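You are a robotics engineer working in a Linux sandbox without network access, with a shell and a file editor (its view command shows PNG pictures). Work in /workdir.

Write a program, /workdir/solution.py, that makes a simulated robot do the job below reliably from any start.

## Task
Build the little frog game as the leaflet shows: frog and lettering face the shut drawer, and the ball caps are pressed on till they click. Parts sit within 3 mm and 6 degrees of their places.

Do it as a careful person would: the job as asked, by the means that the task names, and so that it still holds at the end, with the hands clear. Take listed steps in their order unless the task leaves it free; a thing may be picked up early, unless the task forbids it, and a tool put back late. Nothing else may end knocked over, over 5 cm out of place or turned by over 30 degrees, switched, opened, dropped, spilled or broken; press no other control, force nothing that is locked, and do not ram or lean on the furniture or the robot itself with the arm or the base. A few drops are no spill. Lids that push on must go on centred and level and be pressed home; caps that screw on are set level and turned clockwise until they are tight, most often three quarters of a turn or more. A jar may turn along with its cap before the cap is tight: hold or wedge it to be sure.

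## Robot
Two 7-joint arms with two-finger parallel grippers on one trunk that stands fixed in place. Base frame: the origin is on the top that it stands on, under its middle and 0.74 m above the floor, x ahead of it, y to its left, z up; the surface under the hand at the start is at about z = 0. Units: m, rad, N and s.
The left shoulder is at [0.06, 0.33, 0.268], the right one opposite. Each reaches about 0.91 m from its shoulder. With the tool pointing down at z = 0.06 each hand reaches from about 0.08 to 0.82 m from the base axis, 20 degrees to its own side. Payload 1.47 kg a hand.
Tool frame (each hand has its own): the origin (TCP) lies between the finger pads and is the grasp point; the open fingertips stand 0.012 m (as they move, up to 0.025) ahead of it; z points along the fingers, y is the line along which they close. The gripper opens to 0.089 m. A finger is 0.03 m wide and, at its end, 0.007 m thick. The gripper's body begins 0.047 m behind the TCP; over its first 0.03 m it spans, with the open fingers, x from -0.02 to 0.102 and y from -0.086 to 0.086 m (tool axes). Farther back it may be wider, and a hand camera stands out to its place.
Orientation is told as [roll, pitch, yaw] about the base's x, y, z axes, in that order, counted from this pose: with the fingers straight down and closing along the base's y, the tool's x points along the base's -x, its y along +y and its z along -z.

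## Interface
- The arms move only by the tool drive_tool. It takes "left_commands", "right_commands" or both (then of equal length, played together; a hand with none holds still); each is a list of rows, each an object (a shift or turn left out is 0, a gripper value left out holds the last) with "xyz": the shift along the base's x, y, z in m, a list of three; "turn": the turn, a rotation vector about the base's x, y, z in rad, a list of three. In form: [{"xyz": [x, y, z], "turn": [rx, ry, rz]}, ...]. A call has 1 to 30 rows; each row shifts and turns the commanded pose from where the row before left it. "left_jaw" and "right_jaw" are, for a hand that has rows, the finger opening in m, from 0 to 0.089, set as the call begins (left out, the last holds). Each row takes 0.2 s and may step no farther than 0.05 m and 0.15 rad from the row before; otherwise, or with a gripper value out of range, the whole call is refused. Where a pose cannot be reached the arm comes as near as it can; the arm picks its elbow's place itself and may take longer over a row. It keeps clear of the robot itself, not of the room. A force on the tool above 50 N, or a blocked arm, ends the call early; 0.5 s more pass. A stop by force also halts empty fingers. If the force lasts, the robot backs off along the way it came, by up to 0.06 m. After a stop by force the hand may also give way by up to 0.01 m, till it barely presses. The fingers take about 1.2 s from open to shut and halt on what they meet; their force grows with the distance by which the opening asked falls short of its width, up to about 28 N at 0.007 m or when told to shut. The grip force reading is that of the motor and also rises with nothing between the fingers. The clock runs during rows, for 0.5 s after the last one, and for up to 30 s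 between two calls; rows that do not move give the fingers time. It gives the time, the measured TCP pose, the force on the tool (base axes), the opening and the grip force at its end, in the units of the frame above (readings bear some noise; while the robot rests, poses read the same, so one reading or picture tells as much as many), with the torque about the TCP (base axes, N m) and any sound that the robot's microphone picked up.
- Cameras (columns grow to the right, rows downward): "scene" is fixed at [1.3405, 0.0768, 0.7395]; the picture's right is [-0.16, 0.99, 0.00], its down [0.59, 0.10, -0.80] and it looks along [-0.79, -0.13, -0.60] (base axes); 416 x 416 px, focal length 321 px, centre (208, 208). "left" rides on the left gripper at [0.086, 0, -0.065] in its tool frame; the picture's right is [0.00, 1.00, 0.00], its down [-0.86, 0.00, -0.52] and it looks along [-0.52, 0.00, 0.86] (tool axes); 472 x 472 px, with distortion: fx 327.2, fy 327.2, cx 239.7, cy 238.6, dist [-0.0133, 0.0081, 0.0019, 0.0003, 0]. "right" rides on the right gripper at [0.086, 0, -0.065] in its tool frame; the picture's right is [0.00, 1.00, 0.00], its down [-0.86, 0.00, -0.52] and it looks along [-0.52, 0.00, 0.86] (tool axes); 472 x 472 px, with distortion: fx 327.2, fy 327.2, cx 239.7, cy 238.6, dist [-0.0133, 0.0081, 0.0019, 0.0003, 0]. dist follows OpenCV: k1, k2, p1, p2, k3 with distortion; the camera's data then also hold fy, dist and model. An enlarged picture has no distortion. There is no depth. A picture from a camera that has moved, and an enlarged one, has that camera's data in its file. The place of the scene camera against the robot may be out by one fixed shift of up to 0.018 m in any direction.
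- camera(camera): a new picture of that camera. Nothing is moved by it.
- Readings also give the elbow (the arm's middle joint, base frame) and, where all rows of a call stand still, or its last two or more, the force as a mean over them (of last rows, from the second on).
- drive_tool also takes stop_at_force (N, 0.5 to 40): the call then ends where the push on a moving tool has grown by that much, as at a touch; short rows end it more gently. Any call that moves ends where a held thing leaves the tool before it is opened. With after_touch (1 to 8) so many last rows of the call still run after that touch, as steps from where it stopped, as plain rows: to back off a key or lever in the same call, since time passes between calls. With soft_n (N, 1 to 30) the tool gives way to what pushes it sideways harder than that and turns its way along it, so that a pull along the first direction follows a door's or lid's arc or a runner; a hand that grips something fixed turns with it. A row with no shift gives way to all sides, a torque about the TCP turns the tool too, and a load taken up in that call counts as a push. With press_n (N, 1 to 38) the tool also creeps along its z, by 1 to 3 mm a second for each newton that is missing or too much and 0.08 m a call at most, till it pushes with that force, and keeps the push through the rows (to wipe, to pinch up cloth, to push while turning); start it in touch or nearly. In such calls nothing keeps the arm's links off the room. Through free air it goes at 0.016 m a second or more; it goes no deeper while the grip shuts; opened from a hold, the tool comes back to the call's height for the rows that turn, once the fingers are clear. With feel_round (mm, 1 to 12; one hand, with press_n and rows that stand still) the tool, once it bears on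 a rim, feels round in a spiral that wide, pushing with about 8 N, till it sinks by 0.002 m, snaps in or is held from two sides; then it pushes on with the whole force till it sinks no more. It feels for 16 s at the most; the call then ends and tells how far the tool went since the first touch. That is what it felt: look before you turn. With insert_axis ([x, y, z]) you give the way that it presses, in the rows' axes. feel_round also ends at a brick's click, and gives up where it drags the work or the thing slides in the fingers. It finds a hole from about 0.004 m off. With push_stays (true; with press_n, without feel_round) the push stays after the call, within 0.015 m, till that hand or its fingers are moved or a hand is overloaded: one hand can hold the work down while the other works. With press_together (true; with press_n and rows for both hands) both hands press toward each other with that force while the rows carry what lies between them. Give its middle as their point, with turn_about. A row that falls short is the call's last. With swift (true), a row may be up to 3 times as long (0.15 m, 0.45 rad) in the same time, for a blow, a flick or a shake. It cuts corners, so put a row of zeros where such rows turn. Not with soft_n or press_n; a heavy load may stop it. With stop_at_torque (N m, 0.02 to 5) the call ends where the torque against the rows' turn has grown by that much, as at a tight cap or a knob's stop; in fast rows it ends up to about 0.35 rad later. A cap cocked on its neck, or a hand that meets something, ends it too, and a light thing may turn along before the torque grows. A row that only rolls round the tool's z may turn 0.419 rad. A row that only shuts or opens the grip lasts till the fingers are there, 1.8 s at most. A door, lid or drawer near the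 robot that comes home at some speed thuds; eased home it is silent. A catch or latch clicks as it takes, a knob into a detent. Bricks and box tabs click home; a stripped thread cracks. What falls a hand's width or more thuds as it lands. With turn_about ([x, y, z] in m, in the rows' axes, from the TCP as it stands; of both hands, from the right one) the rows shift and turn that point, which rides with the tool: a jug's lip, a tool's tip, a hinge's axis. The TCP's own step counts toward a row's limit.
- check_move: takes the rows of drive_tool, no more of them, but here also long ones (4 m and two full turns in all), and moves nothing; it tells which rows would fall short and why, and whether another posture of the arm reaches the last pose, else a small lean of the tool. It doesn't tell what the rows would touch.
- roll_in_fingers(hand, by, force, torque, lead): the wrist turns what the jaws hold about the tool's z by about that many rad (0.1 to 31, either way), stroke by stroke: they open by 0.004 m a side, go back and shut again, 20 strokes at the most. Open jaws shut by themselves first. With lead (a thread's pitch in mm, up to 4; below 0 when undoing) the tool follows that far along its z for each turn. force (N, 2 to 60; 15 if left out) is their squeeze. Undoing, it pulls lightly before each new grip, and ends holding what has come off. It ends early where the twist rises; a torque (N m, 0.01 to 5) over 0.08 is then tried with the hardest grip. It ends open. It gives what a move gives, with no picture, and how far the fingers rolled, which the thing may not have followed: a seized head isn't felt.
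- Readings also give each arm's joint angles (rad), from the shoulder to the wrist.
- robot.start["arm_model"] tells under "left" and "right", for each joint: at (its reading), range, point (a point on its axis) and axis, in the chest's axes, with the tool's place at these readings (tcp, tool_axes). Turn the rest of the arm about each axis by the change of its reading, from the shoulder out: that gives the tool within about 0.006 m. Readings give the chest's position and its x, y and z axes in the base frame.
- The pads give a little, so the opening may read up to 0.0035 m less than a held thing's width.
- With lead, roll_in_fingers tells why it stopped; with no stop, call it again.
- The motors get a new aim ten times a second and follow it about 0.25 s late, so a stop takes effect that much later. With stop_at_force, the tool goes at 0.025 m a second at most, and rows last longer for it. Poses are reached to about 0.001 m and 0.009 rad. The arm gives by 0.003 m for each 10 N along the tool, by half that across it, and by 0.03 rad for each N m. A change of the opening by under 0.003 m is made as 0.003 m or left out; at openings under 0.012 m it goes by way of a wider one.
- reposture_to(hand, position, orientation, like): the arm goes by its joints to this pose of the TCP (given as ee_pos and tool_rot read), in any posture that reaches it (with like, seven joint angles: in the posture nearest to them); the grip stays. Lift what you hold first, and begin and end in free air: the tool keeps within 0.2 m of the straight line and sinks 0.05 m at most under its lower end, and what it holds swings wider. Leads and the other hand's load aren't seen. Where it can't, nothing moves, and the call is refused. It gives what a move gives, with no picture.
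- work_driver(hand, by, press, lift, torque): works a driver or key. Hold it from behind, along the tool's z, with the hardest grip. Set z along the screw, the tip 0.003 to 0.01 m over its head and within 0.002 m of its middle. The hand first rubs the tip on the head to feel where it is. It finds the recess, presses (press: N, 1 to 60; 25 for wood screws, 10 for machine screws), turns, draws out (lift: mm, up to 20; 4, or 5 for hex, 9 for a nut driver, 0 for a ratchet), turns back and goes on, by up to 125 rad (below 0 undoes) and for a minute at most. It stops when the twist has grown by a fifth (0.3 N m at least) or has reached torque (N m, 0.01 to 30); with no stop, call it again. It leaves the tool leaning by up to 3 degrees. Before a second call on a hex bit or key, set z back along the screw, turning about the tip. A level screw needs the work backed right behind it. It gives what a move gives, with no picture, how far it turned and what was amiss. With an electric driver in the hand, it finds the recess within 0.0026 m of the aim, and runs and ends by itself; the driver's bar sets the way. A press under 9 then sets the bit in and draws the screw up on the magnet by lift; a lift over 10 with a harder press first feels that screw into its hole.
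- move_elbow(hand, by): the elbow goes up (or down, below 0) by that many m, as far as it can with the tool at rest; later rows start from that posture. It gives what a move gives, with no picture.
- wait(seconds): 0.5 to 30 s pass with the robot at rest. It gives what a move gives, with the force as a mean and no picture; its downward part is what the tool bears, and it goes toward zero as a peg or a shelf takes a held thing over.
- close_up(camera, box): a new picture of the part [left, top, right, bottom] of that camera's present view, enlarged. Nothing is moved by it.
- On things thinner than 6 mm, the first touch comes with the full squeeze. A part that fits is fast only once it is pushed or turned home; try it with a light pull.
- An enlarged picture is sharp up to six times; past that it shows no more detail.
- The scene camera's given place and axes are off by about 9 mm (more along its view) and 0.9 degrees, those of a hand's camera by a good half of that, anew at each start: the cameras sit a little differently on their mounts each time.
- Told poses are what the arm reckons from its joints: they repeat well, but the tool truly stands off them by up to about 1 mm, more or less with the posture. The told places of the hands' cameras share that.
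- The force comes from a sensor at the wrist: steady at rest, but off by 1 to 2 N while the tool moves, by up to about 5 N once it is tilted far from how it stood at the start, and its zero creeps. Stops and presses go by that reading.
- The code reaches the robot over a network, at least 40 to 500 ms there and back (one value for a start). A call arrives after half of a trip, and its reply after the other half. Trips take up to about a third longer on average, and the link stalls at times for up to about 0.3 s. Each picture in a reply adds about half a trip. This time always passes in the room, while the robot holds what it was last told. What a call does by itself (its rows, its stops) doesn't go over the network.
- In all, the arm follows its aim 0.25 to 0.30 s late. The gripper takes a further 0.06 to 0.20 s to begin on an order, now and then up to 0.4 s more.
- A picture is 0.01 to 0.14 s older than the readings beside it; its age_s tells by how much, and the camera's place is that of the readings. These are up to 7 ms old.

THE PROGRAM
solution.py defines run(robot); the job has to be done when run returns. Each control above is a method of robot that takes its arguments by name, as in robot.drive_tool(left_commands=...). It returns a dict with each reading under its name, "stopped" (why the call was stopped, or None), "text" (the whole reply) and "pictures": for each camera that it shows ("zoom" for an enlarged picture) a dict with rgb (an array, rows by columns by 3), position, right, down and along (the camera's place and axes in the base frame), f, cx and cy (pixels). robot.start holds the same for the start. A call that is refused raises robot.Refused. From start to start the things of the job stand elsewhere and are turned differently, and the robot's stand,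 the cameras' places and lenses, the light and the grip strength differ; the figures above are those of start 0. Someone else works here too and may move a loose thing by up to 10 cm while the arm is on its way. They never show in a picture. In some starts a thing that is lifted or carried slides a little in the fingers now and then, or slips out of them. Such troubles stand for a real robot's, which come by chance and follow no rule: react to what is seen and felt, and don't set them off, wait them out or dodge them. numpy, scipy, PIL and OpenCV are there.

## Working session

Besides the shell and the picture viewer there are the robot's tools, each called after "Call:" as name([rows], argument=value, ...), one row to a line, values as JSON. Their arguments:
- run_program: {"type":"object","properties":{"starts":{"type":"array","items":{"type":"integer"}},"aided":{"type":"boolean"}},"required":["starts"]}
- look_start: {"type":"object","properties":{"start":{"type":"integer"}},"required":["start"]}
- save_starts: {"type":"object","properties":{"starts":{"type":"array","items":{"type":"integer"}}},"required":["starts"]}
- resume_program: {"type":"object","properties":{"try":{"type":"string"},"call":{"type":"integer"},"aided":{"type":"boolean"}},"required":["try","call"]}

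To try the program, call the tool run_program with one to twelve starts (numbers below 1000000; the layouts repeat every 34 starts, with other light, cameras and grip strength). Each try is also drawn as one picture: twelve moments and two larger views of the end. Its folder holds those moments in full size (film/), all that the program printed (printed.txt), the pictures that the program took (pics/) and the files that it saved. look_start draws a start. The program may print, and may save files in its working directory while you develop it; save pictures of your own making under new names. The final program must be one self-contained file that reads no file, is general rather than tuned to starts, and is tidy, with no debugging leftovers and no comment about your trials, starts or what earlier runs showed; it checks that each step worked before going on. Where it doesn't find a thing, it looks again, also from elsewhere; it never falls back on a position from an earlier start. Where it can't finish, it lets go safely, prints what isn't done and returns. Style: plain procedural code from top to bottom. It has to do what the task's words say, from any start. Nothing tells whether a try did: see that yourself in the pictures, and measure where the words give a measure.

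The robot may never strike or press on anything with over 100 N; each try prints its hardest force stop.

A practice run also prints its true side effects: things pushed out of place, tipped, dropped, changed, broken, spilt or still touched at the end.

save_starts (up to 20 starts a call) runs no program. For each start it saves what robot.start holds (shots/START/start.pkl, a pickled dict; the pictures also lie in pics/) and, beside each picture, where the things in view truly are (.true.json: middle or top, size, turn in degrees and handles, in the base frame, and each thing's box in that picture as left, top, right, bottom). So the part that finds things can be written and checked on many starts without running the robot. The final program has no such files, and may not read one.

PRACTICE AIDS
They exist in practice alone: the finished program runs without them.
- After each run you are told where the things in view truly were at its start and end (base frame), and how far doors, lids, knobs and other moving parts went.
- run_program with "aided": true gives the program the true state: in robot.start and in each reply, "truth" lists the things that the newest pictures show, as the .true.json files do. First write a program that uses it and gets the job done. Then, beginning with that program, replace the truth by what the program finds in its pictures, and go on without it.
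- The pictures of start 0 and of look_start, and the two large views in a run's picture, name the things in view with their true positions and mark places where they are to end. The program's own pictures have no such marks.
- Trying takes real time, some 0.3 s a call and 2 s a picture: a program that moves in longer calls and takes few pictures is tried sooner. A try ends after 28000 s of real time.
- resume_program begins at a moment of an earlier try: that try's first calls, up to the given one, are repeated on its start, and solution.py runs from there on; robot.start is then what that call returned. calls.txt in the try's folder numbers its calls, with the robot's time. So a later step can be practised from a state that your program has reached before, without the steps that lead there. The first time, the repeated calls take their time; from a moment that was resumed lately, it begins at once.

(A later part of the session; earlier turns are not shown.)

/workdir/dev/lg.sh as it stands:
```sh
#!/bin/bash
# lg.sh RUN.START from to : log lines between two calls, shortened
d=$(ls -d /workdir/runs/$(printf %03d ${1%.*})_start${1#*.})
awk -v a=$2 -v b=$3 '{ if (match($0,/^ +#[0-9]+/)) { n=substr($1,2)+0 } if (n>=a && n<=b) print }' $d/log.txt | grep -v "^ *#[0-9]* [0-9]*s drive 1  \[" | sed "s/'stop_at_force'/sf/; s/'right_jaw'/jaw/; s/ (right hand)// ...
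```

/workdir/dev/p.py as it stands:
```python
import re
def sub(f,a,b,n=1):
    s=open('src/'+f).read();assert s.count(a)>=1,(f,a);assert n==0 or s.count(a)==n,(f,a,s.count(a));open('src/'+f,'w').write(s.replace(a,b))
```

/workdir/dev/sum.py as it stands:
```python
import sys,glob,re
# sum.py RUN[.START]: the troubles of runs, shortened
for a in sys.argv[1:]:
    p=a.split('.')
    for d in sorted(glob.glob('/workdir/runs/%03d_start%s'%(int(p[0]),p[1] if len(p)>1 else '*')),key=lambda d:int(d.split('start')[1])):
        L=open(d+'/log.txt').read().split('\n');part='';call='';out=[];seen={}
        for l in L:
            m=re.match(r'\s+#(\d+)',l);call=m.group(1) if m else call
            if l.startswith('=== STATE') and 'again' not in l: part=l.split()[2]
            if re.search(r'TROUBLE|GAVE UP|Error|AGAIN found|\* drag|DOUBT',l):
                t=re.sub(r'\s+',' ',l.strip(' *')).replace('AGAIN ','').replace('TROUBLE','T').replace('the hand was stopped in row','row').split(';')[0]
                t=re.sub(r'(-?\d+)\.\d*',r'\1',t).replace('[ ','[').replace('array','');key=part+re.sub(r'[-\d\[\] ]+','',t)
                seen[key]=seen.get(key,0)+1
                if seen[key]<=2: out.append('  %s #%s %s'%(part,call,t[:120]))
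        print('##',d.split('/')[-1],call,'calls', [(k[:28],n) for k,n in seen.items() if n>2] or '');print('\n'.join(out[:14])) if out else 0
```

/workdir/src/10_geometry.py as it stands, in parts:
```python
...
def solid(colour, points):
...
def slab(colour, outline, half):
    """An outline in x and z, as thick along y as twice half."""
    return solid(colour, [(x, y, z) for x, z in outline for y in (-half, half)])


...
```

```bash
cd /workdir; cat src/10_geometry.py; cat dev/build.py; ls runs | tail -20
```

```text
"""Builds the little frog game in the order of its leaflet.

Every part is known by a model made of convex pieces. It is found by matching
that model to the colours and edges in the pictures, taken with a grasp that
fits both where it lies and where it goes, measured again in the hand, put in
by feel and then checked in its place. The right arm does the work.

Lengths are in mm, angles in rad, and poses are 4 x 4 matrices.
"""
import bisect
import contextlib
import functools
import itertools

import cv2
import numpy as np
from numpy.linalg import inv, norm
from scipy import ndimage, optimize, sparse, spatial
from scipy.spatial.transform import Rotation

PI = np.pi
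DEG = PI / 180
X_AXIS, Y_AXIS, Z_AXIS = np.eye(3)


# ---------------------------------------------------------------- geometry

def shift(x=0.0, y=0.0, z=0.0):
    pose = np.eye(4)
    pose[:3, 3] = x, y, z
    return pose


def spin(vector):
    pose = np.eye(4)
    pose[:3, :3] = cv2.Rodrigues(np.asarray(vector, float))[0]
    return pose


def frame(axes, place):
    pose = shift(*place)
    pose[:3, :3] = Rotation.from_matrix(axes).as_matrix()
    return pose


def twist(six):
    return shift(*six[:3]) @ spin(six[3:])


def flat(x, y, yaw, z=0.0):
    return shift(x, y, z) @ spin(yaw * Z_AXIS)


def carry(pose, points):
    return np.asarray(points, float) @ pose[:3, :3].T + pose[:3, 3]


def turn_between(first, second):
    """The rotation vector, in base axes, that turns one pose into the other."""
    return Rotation.from_matrix(second[:3, :3] @ first[:3, :3].T).as_rotvec()


def yaw_of(pose):
    return np.arctan2(pose[1, 0], pose[0, 0])


def unit(vectors):
    return vectors / (norm(vectors, axis=-1, keepdims=True) + 1e-12)


def ramp(values, low, high):
    return np.clip((values - low) / (high - low), 0, 1)


def level_grid(middle, reach, step):
    steps = np.arange(-int(reach / step), int(reach / step) + 1) * step
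    return np.stack(np.meshgrid(steps, steps, [0], indexing='ij'), -1)[:, :, 0] + np.asarray(middle, float)


def solid(colour, points):
    points = np.asarray(points, float)
    hull = spatial.ConvexHull(points)
    middle = points.mean(0)
    return dict(colour=colour, corners=points, faces=hull.simplices, middle=middle,
                planes=np.unique(hull.equations.round(6), axis=0),
                radius=norm(points - middle, axis=1).max())


def box(colour, xs, ys, zs, pose=np.eye(4)):
    return solid(colour, carry(pose, list(itertools.product(xs, ys, zs))))


def slab(colour, outline, half):
    """An outline in x and z, as thick along y as twice half."""
    return solid(colour, [(x, y, z) for x, z in outline for y in (-half, half)])


def lathe(colour, profile, pose=np.eye(4), sides=24):
    angles = np.arange(sides) * 2 * PI / sides
    return solid(colour, carry(pose, [(r * np.cos(a), r * np.sin(a), z) for r, z in profile for a in angles]))


def egg(colour, middle, radii, tilt=0.0):
    profile = [(np.sin(a), np.cos(a)) for a in np.linspace(0.15, PI - 0.15, 9)]
    return lathe(colour, profile, shift(*middle) @ spin(tilt * X_AXIS) @ np.diag([*radii, 1]), 18)


def skin(pieces, spacing=4.0):
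    """Points all over the surface of the pieces."""
    points = [piece['corners'] for piece in pieces]
    for piece in pieces:
        for a, b, c in piece['corners'][piece['faces']]:
            count = int(max(norm(b - a), norm(c - a), norm(c - b)) / spacing) + 1
            i, j = np.triu_indices(count + 1)
            points.append(a + np.outer(i, b - a) / count + np.outer(j - i, c - a) / count)
    points = np.vstack(points)
    return points[np.unique(np.round(points / spacing * 1.3), axis=0, return_index=True)[1]]
import glob,sys,re
s=''.join(open(f).read() for f in sorted(glob.glob('/workdir/src/[0-9]*.py')))
if len(sys.argv)==1: s=re.sub(r'(?m)^ +trace\(.*\n','',s)
for f in sys.argv[1:]: s+='\n\n'+open('/workdir/dev/'+f+'.py').read()
compile(s,'solution.py','exec');open('/workdir/solution.py','w').write(s);print(len(s.split('\n')),'lines')
047_start446
047_start447
047_start448
047_start449
047_start450
047_start451
047_start452
047_start453
047_start454
047_start455
047_start456
048_start460
048_start461
048_start462
048_start463
048_start464
048_start465
048_start466
048_start467
049_start450
```

```bash
cd /workdir; python - <<'E'
exec(open('dev/p.py').read())
sub('10_geometry.py','''def slab(colour, outline, half):
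    """An outline in x and z, as thick along y as twice half."""
    return solid(colour, [(x, y, z) for x, z in outline for y in (-half, half)])''','''def slab(colour, shape, half):
    """A shape in x and z, as thick along y as twice half."""
    return solid(colour, [(x, y, z) for x, z in shape for y in (-half, half)])''')
E
cp -r src backup/src_v4; python dev/build.py hook full; grep -n "slab(" solution.py | head -20; cat dev/full.py | head -60; cat src/90_steps.py
```

```text
2409 lines
93:def slab(colour, shape, half):
183:            + [slab('blue', first + second, 6) for first, second in zip(ring, ring[1:])])
208:    return [slab('yellow', [(-103, 0), (103, 0)] + arc, 3), box('red', (-55, 55), (-3.2, -3), (72, 112))]
213:    return [slab('yellow', [(-93, 0), (93, 0), (93, 98), (60, 94), (-93, 30)], 3)]
_fit_part, _run, _find_again, _examine = fit_part, run, find_again, examine
def fit_part(name):
    save_state(name.replace(' ', ''))
    try: _fit_part(name)
    except (Failed, GivenUp) as e:
        trace('GAVE UP', name, e, truth(WORLD[name]['kind'])); _print('gave up', name); raise
def run(robot):
    try: _run(_Proxy(robot))
    except Exception: print(_tb.format_exc()); _print('EXC', _tb.format_exc()[-200:])
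    print('=== END')
def find_again(name):
    trace('AGAIN', name); save_state('again%d' % DEV['calls']); old = WORLD[name]['pose']; _find_again(name); trace('AGAIN found', name, six(WORLD[name]['pose']), 'moved', WORLD[name]['pose'][:2, 3] - old[:2, 3])
def examine(name, spot):
    b = _examine(name, spot); trace('AGAIN examined', spot, b['merit'], b['score']); return b
_survey = survey
def survey():
    _survey(); trace('LENS', ARM['lens'][:3, 3], ARM['offset'], six(MOUNT['right']))


# ---------------------------------------------------------------- the steps of the leaflet

PATIENCE = 2000  # seconds that one step may take


def check_case():
    """Measures the case anew from above."""
    for _ in visits(lookout(WORLD['case']['pose'][:3, 3], turn) for turn in (140, 220, 60)):
        if refit('case', [look()], BASE_TRIALS[2:]) and not confirm('case'):
            return calibrate_scene()
        find_again('case')
    raise Failed('the case could not be measured')


def walk_case(path):
    start = path[0]
    grasp = take('case', lambda: walking_grasp(path) if apart(WORLD['case'], body_of('case', start)) < 12 else None)
    if grasp:
        post = inv(grasp['hold'])[:3, 3]
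        drive([pose @ inv(ARM['hold']) for pose in strokes_along(grasp['path'], post)], stop_at_force=22)
        let_go(grasp['jaw'])
    check_case()


def clear_lane():
    """Moves small parts and the case till the drawer has a free way in."""
    for _ in range(16):
        path, in_way = plan_lane()
        trace('lane', len(path), six(inv(path[0]) @ path[-1]), in_way)
        if not in_way and len(path) == 1:
            return
        for name in in_way:
            move_aside(name, swept_area(path))
        if len(path) > 1:
            walk_case(path[:14])
        else:
            check_case()
    raise Failed('the way for the drawer could not be cleared')


def fetch(name):
    """Picks a part up so that it can go in; where no grasp allows that, it is first put down at a better place."""
    for _ in range(4):
        if name == 'drawer':
            clear_lane()
        if take(name, lambda: grasp_for(name, ways_in(name))):
            return lift()
        move_aside(name, corners_of(WORLD['case']))
    raise Failed(f'no grasp was found for the {name}')


def knob_grasp(way):
    return grasp_for('drawer', [(0, [WORLD['drawer']['pose']] + way)], options=grasps(PINCHES['knob']))


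def shut_drawer():
    """Eases the drawer shut, with the open fingers against its front on both sides of the knob."""
    grasp = approach('drawer', lambda: knob_grasp([WORLD['case']['pose'] @ seats('drawer')[0]]))
    if not grasp:
        raise Failed("the drawer's front is out of reach")
    shut = WORLD['case']['pose'] @ seats('drawer')[0]
    drive([shut @ shift(y=-6) @ inv(grasp['hold'])], 3, stop_at_force=5)
    drive([shut @ shift(y=12) @ inv(grasp['hold'])], 1, stop_at_force=3)
    trace('shut', six(inv(shut) @ ARM['tool'] @ grasp['hold']))
    back = shift(*-15 * shut[:3, 1]) @ ARM['tool']
    drive([back, back @ shift(z=-STAND_OFF)], 15)
    WORLD['drawer'].update(seat=seats('drawer')[0], pose=shut)


def open_drawer():
    """Draws the drawer right out by its knob and sets it on the table; where it catches, it is eased to and fro."""
    def way_out():
        return [WORLD['case']['pose'] @ shift(0, -305 - HOVER, height) for height in (FLOOR, 0)]

    for name in lying_in(carry(WORLD['case']['pose'], LANE), 16):
        move_aside(name, carry(WORLD['case']['pose'], LANE))
    if not take('drawer', lambda: knob_grasp(way_out())):
        raise Failed("the drawer's knob is out of reach")
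    out, down = (pose @ inv(ARM['hold']) for pose in way_out())
    for force in (4, 4, 6, 6, 9, 9):
        if not drive([out], 2.5, stop_at_force=force):
            drive([down], 2.5, stop_at_force=4)
            break
        check_grip()
        drive([shift(*12 * WORLD['case']['pose'][:3, 1]) @ ARM['tool']], 2.5, stop_at_force=4)
    let_go(ARM['grasp']['jaw'])
    check_case()
    note_base('drawer')
    if WORLD['drawer']['base']:
        shut_drawer()
        raise Failed('the drawer is jammed')
    find_again('drawer')


def at_seat(name):
    """Whether a part, as last seen, is in its place in the case."""
    body, case = WORLD[name], WORLD['case']['pose']
    return any(norm(body['pose'][:3, 3] - (case @ seat)[:3, 3]) < 2.6 and norm(turn_between(body['pose'], case @ seat)) < 9 * DEG
               for seat in seats(name))


LEAST_SCORE = {'bridge': 0.28}  # seen from above, the glossy sides of a bridge look grey


def seen_near_seat(name, views, trials):
    """Corrects the pose of a part in the case; tells whether the views show it."""
    body = WORLD[name]
    found = best_fit(body, views, others_than(name), trials, WORLD['case']['pose'])
    trace('seat', name, len(views), found['score'], sum(m['total'] for m in found['matches']), six(inv(body['pose']) @ found['pose']))
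    seen = found['score'] > LEAST_SCORE.get(body['kind'], 0.5)
    if seen:
        body.update(pose=found['pose'], seat=inv(WORLD['case']['pose']) @ found['pose'])
    return seen


def check_seat(name, views):
    """Makes sure that a part sits in its place, with a closer look where the views leave a doubt."""
    body, planned = WORLD[name], WORLD[name]['seat']
    if seen_near_seat(name, views, SEAT_TRIALS[:1]) and at_seat(name):
        return
    trace('DOUBT', name)
    body.update(seat=planned, pose=WORLD['case']['pose'] @ planned)
    middle, radius = extent(body)
    views = close_views(middle, radius + 70)
    if not refit('case', views[:-1] or views):
        check_case()
    trials = SEAT_TRIALS + [(40, (2, 40, 0.5, 0.004, 0.004, 0.02))] * (name == 'drawer')
    if not seen_near_seat(name, views, trials):
        find_again(name)
    note_base(name)
    if not at_seat(name):
        raise Failed(f"the {name} isn't in its place")


def note_base(name):
    """Counts a part as being in the case, or not, by where it was last seen. A cap counts only once it was pressed on."""
    body = WORLD[name]
    seat = inv(WORLD['case']['pose']) @ body['pose']
    if name == 'drawer':
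        inside = abs(seat[0, 3]) < 6 and -260 < seat[1, 3] < -100 and abs(yaw_of(seat)) < 0.1
    else:
        inside = at_seat(name) and (body['kind'] != 'cap' or body.get('pressed'))
    body.update(base='case' if inside else None, seat=seat, pressed=inside)


def fell_through(name):
    """Whether a part may have gone through a hole of the deck: it was seen down there, or isn't seen anywhere."""
    body = WORLD[name]
    corners = carry(inv(WORLD['case']['pose']), corners_of(body))
    sunk = abs(corners.mean(0)[:2]).max() < 100 and corners[:, 2].max() < DECK + 6
    return body['kind'] in ('cap', 'post') and (body.get('searches') == 1 if body.get('lost') else sunk)


def take_stock(name):
    """Frees the hand and makes sure of where a part is. The drawer is taken out for one that may lie in it."""
    body = WORLD[name]
    if ARM['held']:
        free_hand()
    if WORLD['drawer'].get('base') and fell_through(name):
        body['searches'] = 2
        open_drawer()
        body.update(lost=True, pose=shift(*extent(WORLD['drawer'])[0]))
    if body.get('lost'):
        find_again(name)
    if not body.get('base'):
        note_base(name)


def fit_part(name):
    """Does one step of the leaflet; after any mishap it takes stock and tries again."""
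    body, trouble = WORLD[name], None
    ARM['deadline'] = ARM['reading']['time_s'] + PATIENCE
    for _ in range(12):
        if body.get('searches', 0) > 2:
            break
        try:
            take_stock(name)
            if body['base'] != 'case':
                fetch(name)
                put_in(name)
            if name == 'drawer' and not at_seat(name):
                shut_drawer()
            views = [look()]
            refit('case', views)
            return check_seat(name, views)
        except (Failed, ARM['robot'].Refused) as mishap:
            trace('TROUBLE', mishap)
            trouble = mishap
    raise GivenUp(trouble)


def inspect_game():
    """Looks the finished game over; gives the parts that aren't in their places."""
    ARM['deadline'] = np.inf
    views = close_views(*extent(WORLD['case']))
    refit('case', views[:-1] or views)
    amiss = []
    for name in PARTS:
        try:
            check_seat(name, views)
        except Failed:
            amiss.append(name)
    return amiss


def clear_hand():
    """Lets go of anything that is still held, and takes the hand up and away."""
    ARM['deadline'] = np.inf
    for release in (free_hand, lay_anywhere, put_back):
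        if ARM['held']:
            with contextlib.suppress(Failed, ARM['robot'].Refused):
                release()
    with contextlib.suppress(Failed, ARM['robot'].Refused):
        travel(raised(ARM['tool'], 300))


def run(robot):
    begin(robot)
    to_do = list(PARTS)
    try:
        survey()
        for _ in range(3):
            while to_do:
                fit_part(to_do[0])
                to_do.pop(0)
            to_do = inspect_game()
            if not to_do:
                break
    except (Failed, GivenUp, robot.Refused) as trouble:
        print(f'Stopped: {trouble}.')
    clear_hand()
    undone = [name for name in PARTS if name in to_do or not at_seat(name)]
    print('Not done: ' + ', '.join(undone) + '.' if undone else 'The game is built.')
```

Call:
run_program(starts=[500,501,502,503,504,505,506,507,508,509,510,511])

```text
start 500: the program ran to its end; ended at 631 s after 264 calls; force stops 0; side effects: none; picture: runs/050_start500/film.png
truly, at the start (base frame, m): game case middle [0.398, -0.127, 0.089], turned 123.0 degrees; back board middle [0.138, 0.004, 0.07], turned 135.0 degrees; side board middle [0.173, 0.039, 0.053], turned 135.0 degrees; side board middle [0.209, 0.074, 0.053], turned 135.0 degrees; frog middle [0.529, -0.359, 0.033], turned -2.0 degrees; mill post middle [0.368, 0.092, 0.03], turned 135.0 degrees; bridge middle [0.283, 0.177, 0.033], turned -135.0 degrees; mill post middle [0.332, 0.127, 0.03], turned 135.0 degrees; bridge middle [0.23, 0.23, 0.033], turned -135.0 degrees; mill wheel middle [0.273, -0.328, 0.015], turned 27.0 degrees; score drawer middle [0.685, -0.259, 0.019], turned -40.0 degrees; ball cap middle [0.596, -0.467, 0.013], turned -125.0 degrees; ball cap middle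 [0.694, -0.457, 0.013], turned 45.0 degrees; leaflet middle [0.457, -0.603, 0.133], turned 138.0 degrees
truly, at the end (base frame, m): game case middle [0.398, -0.127, 0.089], turned 123.0 degrees; back board middle [0.315, -0.182, 0.124], turned 123.0 degrees; side board middle [0.457, -0.219, 0.107], turned -147.0 degrees; side board middle [0.338, -0.036, 0.107], turned -147.0 degrees; frog middle [0.398, -0.127, 0.091], turned 124.0 degrees; mill post middle [0.466, -0.114, 0.072], turned 123.0 degrees; bridge middle [0.434, -0.185, 0.075], turned 123.0 degrees; mill post middle [0.437, -0.07, 0.072], turned 123.0 degrees; bridge middle [0.359, -0.071, 0.075], turned -57.0 degrees; mill wheel middle [0.452, -0.092, 0.088], turned 123.0 degrees; score drawer middle [0.422, -0.111, 0.027], turned 123.0 degrees; ball cap middle [0.375, -0.274, 0.186], turned -57.0 degrees; ball cap middle [0.254, -0.09, 0.186], turned -177.0 degrees

start 501: the program ran to its end; ended at 768 s after 299 calls; force stops 0; side effects: none; picture: runs/050_start501/film.png
truly, at the start (base frame, m): game case middle [0.377, -0.131, 0.089], turned 140.0 degrees; back board middle [0.138, 0.004, 0.07], turned 135.0 degrees; side board middle [0.173, 0.039, 0.053], turned 135.0 degrees; side board middle [0.209, 0.074, 0.053], turned 135.0 degrees; frog middle [0.47, -0.319, 0.033], turned -27.0 degrees; mill post middle [0.368, 0.092, 0.03], turned 135.0 degrees; bridge middle [0.283, 0.177, 0.033], turned -135.0 degrees; mill post middle [0.332, 0.127, 0.03], turned 135.0 degrees; bridge middle [0.23, 0.23, 0.033], turned -135.0 degrees; mill wheel middle [0.621, -0.547, 0.015], turned 112.0 degrees; score drawer middle [0.71, -0.27, 0.019], turned 32.0 degrees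; ball cap middle [0.503, -0.453, 0.013], turned -37.0 degrees; ball cap middle [0.52, -0.53, 0.013], turned -59.0 degrees; leaflet middle [0.352, -0.583, 0.133], turned 135.0 degrees
truly, at the end (base frame, m): game case middle [0.377, -0.131, 0.089], turned 140.0 degrees; back board middle [0.314, -0.207, 0.124], turned 140.0 degrees; side board middle [0.461, -0.201, 0.107], turned -130.0 degrees; side board middle [0.294, -0.061, 0.107], turned -130.0 degrees; frog middle [0.378, -0.13, 0.091], turned 140.0 degrees; mill post middle [0.438, -0.098, 0.072], turned -40.0 degrees; bridge middle [0.428, -0.176, 0.075], turned -40.0 degrees; mill post middle [0.398, -0.065, 0.072], turned 140.0 degrees; bridge middle [0.324, -0.089, 0.075], turned 140.0 degrees; mill wheel middle [0.418, -0.081, 0.088], turned -40.0 degrees; score drawer middle [0.395, -0.109, 0.027], turned 140.0 degrees; ball cap middle [0.397, -0.278, 0.186], turned -85.0 degrees; ball cap middle [0.228, -0.137, 0.186], turned 170.0 degrees

start 502: the program ran to its end; ended at 853 s after 329 calls; force stops 0; side effects: none; picture: runs/050_start502/film.png
truly, at the start (base frame, m): game case middle [0.45, -0.069, 0.089], turned 116.0 degrees; back board middle [0.138, 0.074, 0.07], turned 135.0 degrees; side board middle [0.173, 0.11, 0.053], turned 135.0 degrees; side board middle [0.209, 0.145, 0.053], turned 135.0 degrees; frog middle [0.659, -0.482, 0.033], turned 148.0 degrees; mill post middle [0.368, 0.163, 0.03], turned 135.0 degrees; bridge middle [0.283, 0.247, 0.033], turned -135.0 degrees; mill post middle [0.332, 0.198, 0.03], turned 135.0 degrees; bridge middle [0.23, 0.301, 0.033], turned -135.0 degrees; mill wheel middle [0.477, -0.332, 0.015],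 turned -74.0 degrees; score drawer middle [0.696, -0.236, 0.019], turned 138.0 degrees; ball cap middle [0.836, -0.316, 0.013], turned 8.0 degrees; ball cap middle [0.346, -0.264, 0.013], turned -71.0 degrees; leaflet middle [0.415, -0.527, 0.133], turned 136.0 degrees
truly, at the end (base frame, m): game case middle [0.405, -0.111, 0.089], turned 140.0 degrees; back board middle [0.342, -0.187, 0.124], turned 140.0 degrees; side board middle [0.489, -0.181, 0.107], turned -130.0 degrees; side board middle [0.32, -0.041, 0.107], turned -130.0 degrees; frog middle [0.405, -0.11, 0.091], turned 140.0 degrees; mill post middle [0.466, -0.078, 0.072], turned -40.0 degrees; bridge middle [0.456, -0.156, 0.075], turned 140.0 degrees; mill post middle [0.426, -0.045, 0.072], turned 140.0 degrees; bridge middle [0.352, -0.069, 0.075], turned 140.0 degrees; mill wheel middle [0.446, -0.062, 0.088], turned 140.0 degrees; score drawer middle [0.423, -0.089, 0.027], turned 140.0 degrees; ball cap middle [0.256, -0.117, 0.186], turned -87.0 degrees; ball cap middle [0.425, -0.258, 0.186], turned -25.0 degrees

start 503: the program ran to its end; ended at 2410 s after 788 calls; force stops 0; side effects: none; picture: runs/050_start503/film.png
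truly, at the start (base frame, m): game case middle [0.478, -0.027, 0.089], turned 42.0 degrees; back board middle [0.138, 0.074, 0.07], turned 135.0 degrees; side board middle [0.173, 0.11, 0.053], turned 135.0 degrees; side board middle [0.209, 0.145, 0.053], turned 135.0 degrees; frog middle [0.346, -0.283, 0.033], turned -70.0 degrees; mill post middle [0.368, 0.163, 0.03], turned 135.0 degrees; bridge middle [0.283, 0.247, 0.033], turned -135.0 degrees; mill post middle [0.332, 0.198, 0.03], turned 135.0 degrees; bridge middle [0.23, 0.301, 0.033], turned -135.0 degrees; mill wheel middle [0.641, -0.516, 0.015], turned -174.0 degrees; score drawer middle [0.723, -0.223, 0.019], turned 137.0 degrees; ball cap middle [0.663, -0.402, 0.013], turned 129.0 degrees; ball cap middle [0.487, -0.379, 0.013], turned 84.0 degrees; leaflet middle [0.354, -0.521, 0.133], turned 133.0 degrees
truly, at the end (base frame, m): game case middle [0.478, -0.027, 0.089], turned 42.0 degrees; back board middle [0.138, 0.074, 0.07], turned 135.0 degrees; side board middle [0.173, 0.11, 0.053], turned 135.0 degrees; side board middle [0.209, 0.145, 0.053], turned 135.0 degrees; frog middle [0.479, -0.028, 0.091], turned 42.0 degrees; mill post middle [0.502, -0.092, 0.072], turned -138.0 degrees; bridge middle [0.426, -0.072, 0.075], turned -138.0 degrees; mill post middle [0.412, -0.271, 0.006], turned -1.0 degrees; bridge middle [0.528, 0.02, 0.075], turned 42.0 degrees; mill wheel middle [0.641, -0.516, 0.015], turned -174.0 degrees; score drawer middle [0.635, -0.202, 0.019], turned 42.0 degrees; ball cap middle [0.663, -0.402, 0.013], turned 129.0 degrees; ball cap middle [0.487, -0.379, 0.013], turned 84.0 degrees; leaflet middle [0.362, -0.51, 0.133], turned 129.0 degrees
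gave up post 2

start 504: the program ran to its end; ended at 709 s after 278 calls; force stops 0; side effects: none; picture: runs/050_start504/film.png
truly, at the start (base frame, m): game case middle [0.47, -0.102, 0.089], turned 72.0 degrees; back board middle [0.138, 0.004, 0.07], turned 135.0 degrees; side board middle [0.173, 0.039, 0.053], turned 135.0 degrees; side board middle [0.209, 0.074, 0.053], turned 135.0 degrees; frog middle [0.362, -0.303, 0.033], turned -124.0 degrees; mill post middle [0.368, 0.092, 0.03], turned 135.0 degrees; bridge middle [0.283, 0.177, 0.033], turned -135.0 degrees; mill post middle [0.332, 0.127, 0.03], turned 135.0 degrees; bridge middle [0.23, 0.23, 0.033], turned -135.0 degrees; mill wheel middle [0.648, -0.546, 0.015], turned -135.0 degrees; score drawer middle [0.716, -0.273, 0.019], turned 44.0 degrees; ball cap middle [0.572, -0.522, 0.013], turned 77.0 degrees; ball cap middle [0.756, -0.46, 0.013], turned 139.0 degrees; leaflet middle [0.378, -0.581, 0.133], turned 135.0 degrees
truly, at the end (base frame, m): game case middle [0.47, -0.101, 0.089], turned 72.0 degrees; back board middle [0.376, -0.071, 0.124], turned 72.0 degrees; side board middle [0.437, -0.205, 0.107], turned 162.0 degrees; side board middle [0.504, 0.003, 0.107], turned 162.0 degrees; frog middle [0.471, -0.101, 0.091], turned 72.0 degrees; mill post middle [0.524, -0.146, 0.072], turned -108.0 degrees; bridge middle [0.448, -0.165, 0.075], turned -108.0 degrees; mill post middle [0.539, -0.096, 0.072], turned -108.0 degrees; bridge middle [0.489, -0.036, 0.075], turned 73.0 degrees; mill wheel middle [0.532, -0.121, 0.088], turned 72.0 degrees; score drawer middle [0.498, -0.11, 0.027], turned 72.0 degrees; ball cap middle [0.341, -0.176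, 0.186], turned 177.0 degrees; ball cap middle [0.408, 0.034, 0.186], turned 115.0 degrees

start 505: the program ran to its end; ended at 799 s after 297 calls; force stops 0; side effects: none; picture: runs/050_start505/film.png
truly, at the start (base frame, m): game case middle [0.509, -0.073, 0.089], turned 118.0 degrees; back board middle [0.173, 0.039, 0.07], turned 135.0 degrees; side board middle [0.209, 0.074, 0.053], turned 135.0 degrees; side board middle [0.244, 0.11, 0.053], turned 135.0 degrees; frog middle [0.47, -0.307, 0.033], turned 8.0 degrees; mill post middle [0.403, 0.127, 0.03], turned 135.0 degrees; bridge middle [0.318, 0.212, 0.033], turned -135.0 degrees; mill post middle [0.368, 0.163, 0.03], turned 135.0 degrees; bridge middle [0.265, 0.265, 0.033], turned -135.0 degrees; mill wheel middle [0.614, -0.448, 0.015], turned -10.0 degrees; score drawer middle [0.711, -0.289, 0.019], turned -54.0 degrees; ball cap middle [0.723, -0.509, 0.013], turned 96.0 degrees; ball cap middle [0.525, -0.357, 0.013], turned 65.0 degrees; leaflet middle [0.432, -0.537, 0.133], turned 128.0 degrees
truly, at the end (base frame, m): game case middle [0.476, -0.108, 0.089], turned 71.0 degrees; back board middle [0.383, -0.076, 0.124], turned 71.0 degrees; side board middle [0.44, -0.211, 0.107], turned 161.0 degrees; side board middle [0.511, -0.005, 0.107], turned 161.0 degrees; frog middle [0.477, -0.108, 0.091], turned 71.0 degrees; mill post middle [0.529, -0.153, 0.072], turned -109.0 degrees; bridge middle [0.453, -0.171, 0.075], turned -109.0 degrees; mill post middle [0.545, -0.104, 0.072], turned 71.0 degrees; bridge middle [0.496, -0.042, 0.075], turned 71.0 degrees; mill wheel middle [0.536, -0.129, 0.088], turned -108.0 degrees; score drawer middle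 [0.503, -0.116, 0.027], turned 71.0 degrees; ball cap middle [0.417, 0.028, 0.186], turned 109.0 degrees; ball cap middle [0.346, -0.18, 0.186], turned 162.0 degrees

start 506: the program ran to its end; ended at 805 s after 312 calls; force stops 0; side effects: none; picture: runs/050_start506/film.png
truly, at the start (base frame, m): game case middle [0.445, -0.088, 0.089], turned -150.0 degrees; back board middle [0.103, 0.039, 0.07], turned 135.0 degrees; side board middle [0.138, 0.074, 0.053], turned 135.0 degrees; side board middle [0.173, 0.11, 0.053], turned 135.0 degrees; frog middle [0.423, -0.347, 0.033], turned 135.0 degrees; mill post middle [0.332, 0.127, 0.03], turned 135.0 degrees; bridge middle [0.247, 0.212, 0.033], turned -135.0 degrees; mill post middle [0.297, 0.163, 0.03], turned 135.0 degrees; bridge middle [0.194, 0.265, 0.033], turned -135.0 degrees; mill wheel middle [0.519, -0.406, 0.015], turned 35.0 degrees; score drawer middle [0.669, -0.294, 0.019], turned 131.0 degrees; ball cap middle [0.652, -0.535, 0.013], turned -145.0 degrees; ball cap middle [0.572, -0.527, 0.013], turned -156.0 degrees; leaflet middle [0.391, -0.574, 0.133], turned 131.0 degrees
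truly, at the end (base frame, m): game case middle [0.427, -0.12, 0.089], turned 155.0 degrees; back board middle [0.384, -0.209, 0.124], turned 154.0 degrees; side board middle [0.526, -0.166, 0.107], turned -115.0 degrees; side board middle [0.329, -0.073, 0.107], turned -116.0 degrees; frog middle [0.427, -0.119, 0.091], turned 155.0 degrees; mill post middle [0.478, -0.073, 0.072], turned -25.0 degrees; bridge middle [0.488, -0.151, 0.075], turned 155.0 degrees; mill post middle [0.431, -0.051, 0.072], turned -26.0 degrees; bridge middle [0.364, -0.093, 0.075], turned -25.0 degrees; mill wheel middle [0.454, -0.062, 0.088], turned -26.0 degrees; score drawer middle [0.439, -0.095, 0.027], turned 155.0 degrees; ball cap middle [0.284, -0.163, 0.186], turned 125.0 degrees; ball cap middle [0.483, -0.258, 0.186], turned -69.0 degrees

start 507: the program ran to its end; ended at 746 s after 272 calls; force stops 0; side effects: none; picture: runs/050_start507/film.png
truly, at the start (base frame, m): game case middle [0.417, -0.086, 0.089], turned 149.0 degrees; back board middle [0.138, 0.074, 0.07], turned 135.0 degrees; side board middle [0.173, 0.11, 0.053], turned 135.0 degrees; side board middle [0.209, 0.145, 0.053], turned 135.0 degrees; frog middle [0.484, -0.398, 0.033], turned -22.0 degrees; mill post middle [0.368, 0.163, 0.03], turned 135.0 degrees; bridge middle [0.283, 0.247, 0.033], turned -135.0 degrees; mill post middle [0.332, 0.198, 0.03], turned 135.0 degrees; bridge middle [0.23, 0.301, 0.033], turned -135.0 degrees; mill wheel middle [0.676, -0.481, 0.015], turned -121.0 degrees; score drawer middle [0.745, -0.288, 0.019], turned -138.0 degrees; ball cap middle [0.63, -0.387, 0.013], turned -177.0 degrees; ball cap middle [0.587, -0.183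, 0.013], turned -76.0 degrees; leaflet middle [0.378, -0.549, 0.133], turned 135.0 degrees
truly, at the end (base frame, m): game case middle [0.417, -0.086, 0.089], turned 149.0 degrees; back board middle [0.367, -0.17, 0.124], turned 149.0 degrees; side board middle [0.511, -0.141, 0.107], turned -121.0 degrees; side board middle [0.323, -0.03, 0.107], turned -121.0 degrees; frog middle [0.418, -0.084, 0.091], turned 149.0 degrees; mill post middle [0.472, -0.043, 0.072], turned -30.0 degrees; bridge middle [0.474, -0.122, 0.075], turned -31.0 degrees; mill post middle [0.428, -0.017, 0.072], turned -31.0 degrees; bridge middle [0.358, -0.052, 0.075], turned 149.0 degrees; mill wheel middle [0.45, -0.03, 0.088], turned 150.0 degrees; score drawer middle [0.431, -0.061, 0.027], turned 149.0 degrees; ball cap middle [0.46, -0.228, 0.186], turned -77.0 degrees; ball cap middle [0.271, -0.115, 0.186], turned 179.0 degrees

start 508: the program ran to its end; ended at 744 s after 294 calls; force stops 0; side effects: none; picture: runs/050_start508/film.png
truly, at the start (base frame, m): game case middle [0.465, -0.05, 0.089], turned -48.0 degrees; back board middle [0.138, 0.074, 0.07], turned 135.0 degrees; side board middle [0.173, 0.11, 0.053], turned 135.0 degrees; side board middle [0.209, 0.145, 0.053], turned 135.0 degrees; frog middle [0.357, -0.185, 0.033], turned 135.0 degrees; mill post middle [0.368, 0.163, 0.03], turned 135.0 degrees; bridge middle [0.283, 0.247, 0.033], turned -135.0 degrees; mill post middle [0.332, 0.198, 0.03], turned 135.0 degrees; bridge middle [0.23, 0.301, 0.033], turned -135.0 degrees; mill wheel middle [0.581, -0.211, 0.015], turned -19.0 degrees; score drawer middle [0.796, -0.308, 0.019], turned -46.0 degrees; ball cap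 middle [0.4, -0.294, 0.013], turned 120.0 degrees; ball cap middle [0.495, -0.314, 0.013], turned -27.0 degrees
truly, at the end (base frame, m): game case middle [0.512, -0.036, 0.089], turned -61.0 degrees; back board middle [0.6, 0.012, 0.124], turned -61.0 degrees; side board middle [0.461, 0.06, 0.107], turned 29.0 degrees; side board middle [0.565, -0.132, 0.107], turned 28.0 degrees; frog middle [0.512, -0.036, 0.091], turned -61.0 degrees; mill post middle [0.444, -0.044, 0.072], turned 119.0 degrees; bridge middle [0.482, 0.025, 0.075], turned -61.0 degrees; mill post middle [0.469, -0.089, 0.072], turned 119.0 degrees; bridge middle [0.547, -0.095, 0.075], turned -61.0 degrees; mill wheel middle [0.457, -0.067, 0.088], turned 119.0 degrees; score drawer middle [0.487, -0.049, 0.027], turned -61.0 degrees; ball cap middle [0.547, 0.108, 0.186], turned 148.0 degrees; ball cap middle [0.653, -0.084, 0.186], turned -76.0 degrees

start 509: the program ran to its end; ended at 868 s after 340 calls; force stops 0; side effects: none; picture: runs/050_start509/film.png
truly, at the start (base frame, m): game case middle [0.419, -0.063, 0.089], turned -131.0 degrees; back board middle [0.138, 0.074, 0.07], turned 135.0 degrees; side board middle [0.173, 0.11, 0.053], turned 135.0 degrees; side board middle [0.209, 0.145, 0.053], turned 135.0 degrees; frog middle [0.487, -0.249, 0.033], turned 158.0 degrees; mill post middle [0.368, 0.163, 0.03], turned 135.0 degrees; bridge middle [0.283, 0.247, 0.033], turned -135.0 degrees; mill post middle [0.332, 0.198, 0.03], turned 135.0 degrees; bridge middle [0.23, 0.301, 0.033], turned -135.0 degrees; mill wheel middle [0.342, -0.248, 0.015], turned -66.0 degrees; score drawer middle [0.725, -0.224, 0.019], turned 137.0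 degrees; ball cap middle [0.657, -0.425, 0.013], turned -51.0 degrees; ball cap middle [0.625, -0.368, 0.013], turned 65.0 degrees; leaflet middle [0.453, -0.531, 0.133], turned 133.0 degrees
truly, at the end (base frame, m): game case middle [0.409, -0.106, 0.089], turned 146.0 degrees; back board middle [0.354, -0.187, 0.124], turned 146.0 degrees; side board middle [0.5, -0.167, 0.107], turned -124.0 degrees; side board middle [0.319, -0.045, 0.107], turned -124.0 degrees; frog middle [0.41, -0.106, 0.091], turned 145.0 degrees; mill post middle [0.467, -0.068, 0.072], turned 146.0 degrees; bridge middle [0.465, -0.146, 0.075], turned 145.0 degrees; mill post middle [0.424, -0.039, 0.072], turned 146.0 degrees; bridge middle [0.352, -0.069, 0.075], turned 145.0 degrees; mill wheel middle [0.445, -0.053, 0.088], turned -35.0 degrees; score drawer middle [0.426, -0.083, 0.027], turned 146.0 degrees; ball cap middle [0.262, -0.127, 0.186], turned 176.0 degrees; ball cap middle [0.444, -0.251, 0.186], turned -79.0 degrees

start 510: the program ran to its end; ended at 750 s after 295 calls; force stops 0; side effects: none; picture: runs/050_start510/film.png
truly, at the start (base frame, m): game case middle [0.416, -0.094, 0.089], turned 38.0 degrees; back board middle [0.138, 0.074, 0.07], turned 135.0 degrees; side board middle [0.173, 0.11, 0.053], turned 135.0 degrees; side board middle [0.209, 0.145, 0.053], turned 135.0 degrees; frog middle [0.601, -0.443, 0.033], turned 111.0 degrees; mill post middle [0.368, 0.163, 0.03], turned 135.0 degrees; bridge middle [0.283, 0.247, 0.033], turned -135.0 degrees; mill post middle [0.332, 0.198, 0.03], turned 135.0 degrees; bridge middle [0.23, 0.301, 0.033], turned -135.0 degrees; mill wheel middle [0.632, -0.012,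 0.015], turned -143.0 degrees; score drawer middle [0.693, -0.201, 0.019], turned -140.0 degrees; ball cap middle [0.454, -0.32, 0.013], turned 39.0 degrees; ball cap middle [0.808, -0.357, 0.013], turned -92.0 degrees; leaflet middle [0.452, -0.537, 0.133], turned 141.0 degrees
truly, at the end (base frame, m): game case middle [0.416, -0.094, 0.089], turned 38.0 degrees; back board middle [0.356, -0.016, 0.124], turned 38.0 degrees; side board middle [0.33, -0.161, 0.107], turned 128.0 degrees; side board middle [0.502, -0.027, 0.107], turned 128.0 degrees; frog middle [0.416, -0.095, 0.091], turned 38.0 degrees; mill post middle [0.435, -0.16, 0.072], turned 38.0 degrees; bridge middle [0.361, -0.134, 0.075], turned 38.0 degrees; mill post middle [0.476, -0.128, 0.072], turned 38.0 degrees; bridge middle [0.469, -0.051, 0.075], turned 38.0 degrees; mill wheel middle [0.456, -0.144, 0.088], turned -142.0 degrees; score drawer middle [0.433, -0.117, 0.027], turned 38.0 degrees; ball cap middle [0.268, -0.083, 0.186], turned 130.0 degrees; ball cap middle [0.441, 0.052, 0.186], turned 139.0 degrees

start 511: the program ran to its end; ended at 871 s after 336 calls; force stops 0; side effects: none; picture: runs/050_start511/film.png
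truly, at the start (base frame, m): game case middle [0.444, -0.063, 0.089], turned 51.0 degrees; back board middle [0.138, 0.074, 0.07], turned 135.0 degrees; side board middle [0.173, 0.11, 0.053], turned 135.0 degrees; side board middle [0.209, 0.145, 0.053], turned 135.0 degrees; frog middle [0.23, -0.122, 0.033], turned 142.0 degrees; mill post middle [0.368, 0.163, 0.03], turned 135.0 degrees; bridge middle [0.283, 0.247, 0.033], turned -135.0 degrees; mill post middle [0.332, 0.198, 0.03], turned 135.0 degrees; bridge middle [0.23, 0.301, 0.033], turned -135.0 degrees; mill wheel middle [0.416, -0.309, 0.015], turned 78.0 degrees; score drawer middle [0.768, -0.271, 0.019], turned 37.0 degrees; ball cap middle [0.618, -0.364, 0.013], turned 1.0 degrees; ball cap middle [0.513, -0.225, 0.013], turned 21.0 degrees; leaflet middle [0.37, -0.519, 0.133], turned 140.0 degrees
truly, at the end (base frame, m): game case middle [0.444, -0.063, 0.089], turned 51.0 degrees; back board middle [0.367, -0.001, 0.124], turned 51.0 degrees; side board middle [0.376, -0.148, 0.107], turned 141.0 degrees; side board middle [0.511, 0.022, 0.107], turned 141.0 degrees; frog middle [0.445, -0.064, 0.091], turned 51.0 degrees; mill post middle [0.478, -0.123, 0.072], turned 51.0 degrees; bridge middle [0.4, -0.115, 0.075], turned -129.0 degrees; mill post middle [0.51, -0.083, 0.072], turned -129.0 degrees; bridge middle [0.485, -0.009, 0.075], turned -129.0 degrees; mill wheel middle [0.494, -0.104, 0.088], turned 51.0 degrees; score drawer middle [0.466, -0.08, 0.027], turned 51.0 degrees; ball cap middle [0.435, 0.085, 0.186], turned -13.0 degrees; ball cap middle [0.297, -0.086, 0.186], turned 109.0 degrees
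```

```bash
cd /workdir; python dev/sum.py 050 | cut -c1-200 | head -90
```

```text
## 050_start500 264 calls 
## 050_start501 299 calls 
  drawer #38 T the drawer slipped from the fingers
  drawer #43 found drawer [702 -337 -0 -0 0 31] moved [2 1 ]
## 050_start502 329 calls 
  back #187 DOUBT back
  cap1 #257 found cap 1 [541 -323 12 0 -90 -3] moved [-2 5]
  cap2 #286 T row 20 (right hand): the held thing left the tool
  cap2 #298 found cap 2 [559 -295 12 90 -54 88] moved [-24 14]
## 050_start503 788 calls [('post2foundpostmoved', 3), ('post2Tnograspwasfoundforthep', 6)]
  drawer #34 found drawer [844 -196 -0 0 -0 138 ] moved [66 -34]
  post2 #139 T row 4 (right hand): the held thing left the tool
  post2 #232 found post 2 [239 337 5 100 -43 101] moved [-144 178]
  post2 #232 T there is no way to move the post 2
  post2 #365 T the post 2 was not found again
  post2 #386 found drawer [688 -261 0 -0 0 42] moved [-0 0]
  post2 #397 found post 2 [361 164 21 63 -71 57] moved [-269 361]
  post2 #450 T no grasp was found for the post 2
  post2 #474 T the post 2 slipped from the fingers
  post2 #545 T no grasp was found for the post 2
  post2 #773 GAVE UP post 2 a step was tried again and again without success []
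## 050_start504 278 calls 
## 050_start505 297 calls 
## 050_start506 312 calls 
## 050_start507 272 calls 
## 050_start508 294 calls 
## 050_start509 340 calls 
  drawer #97 found drawer [724 -100 -0 0 -0 134] moved [-56 64]
## 050_start510 295 calls 
## 050_start511 336 calls 
  cap2 #310 found cap 2 [716 -468 12 22 -89 26] moved [65 -41]
```

View /workdir/runs/050_start503/film.png

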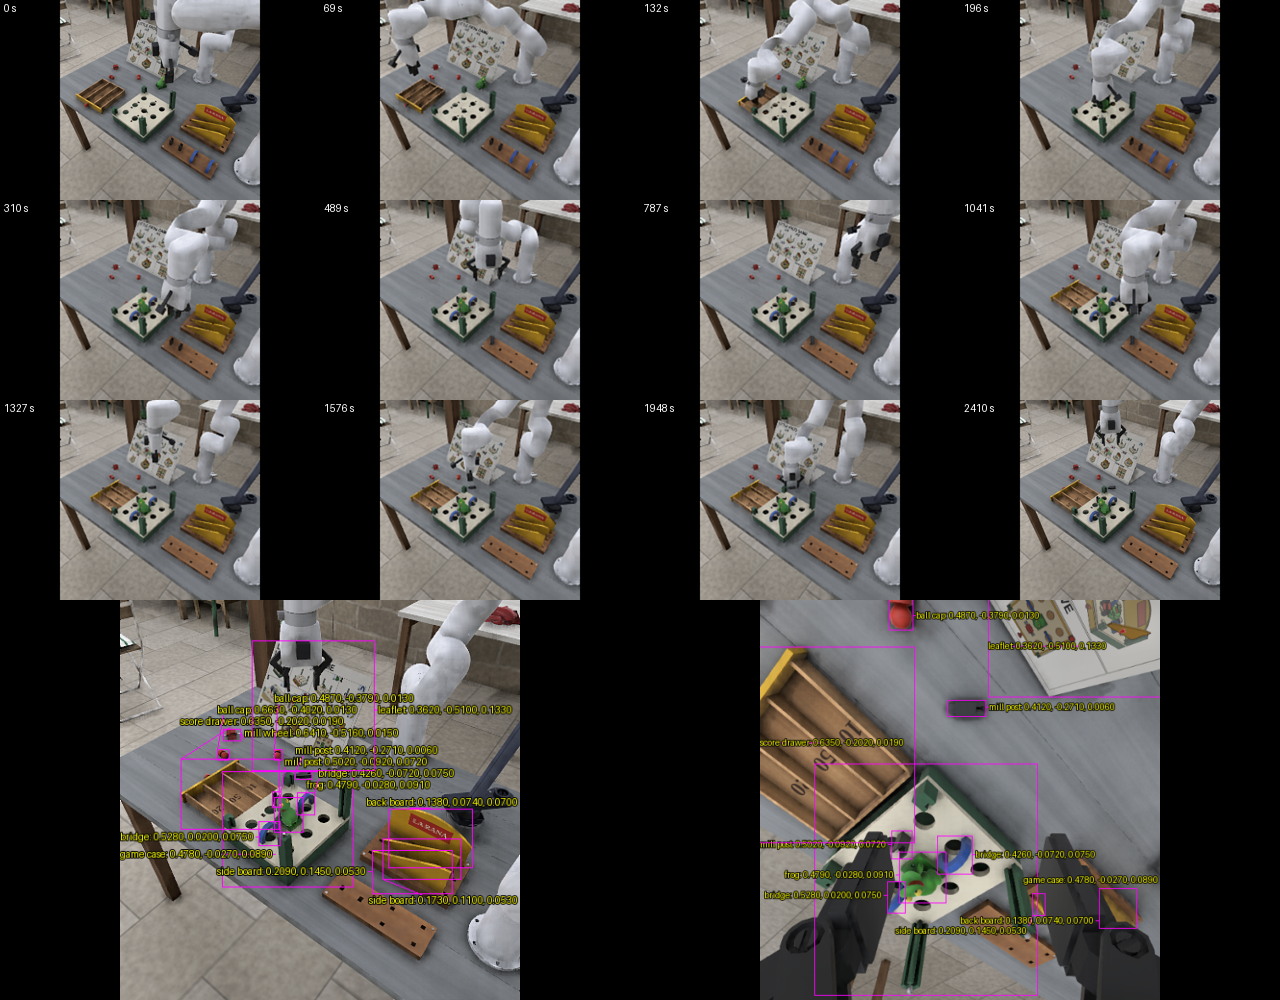

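```bash
cd /workdir; dev/lg.sh 050.503 130 240 | cut -c1-220 | head -120
```

```text
ls: cannot access '/workdir/runs/040_start503': No such file or directory
awk: fatal: cannot open file `/log.txt' for reading: No such file or directory
```

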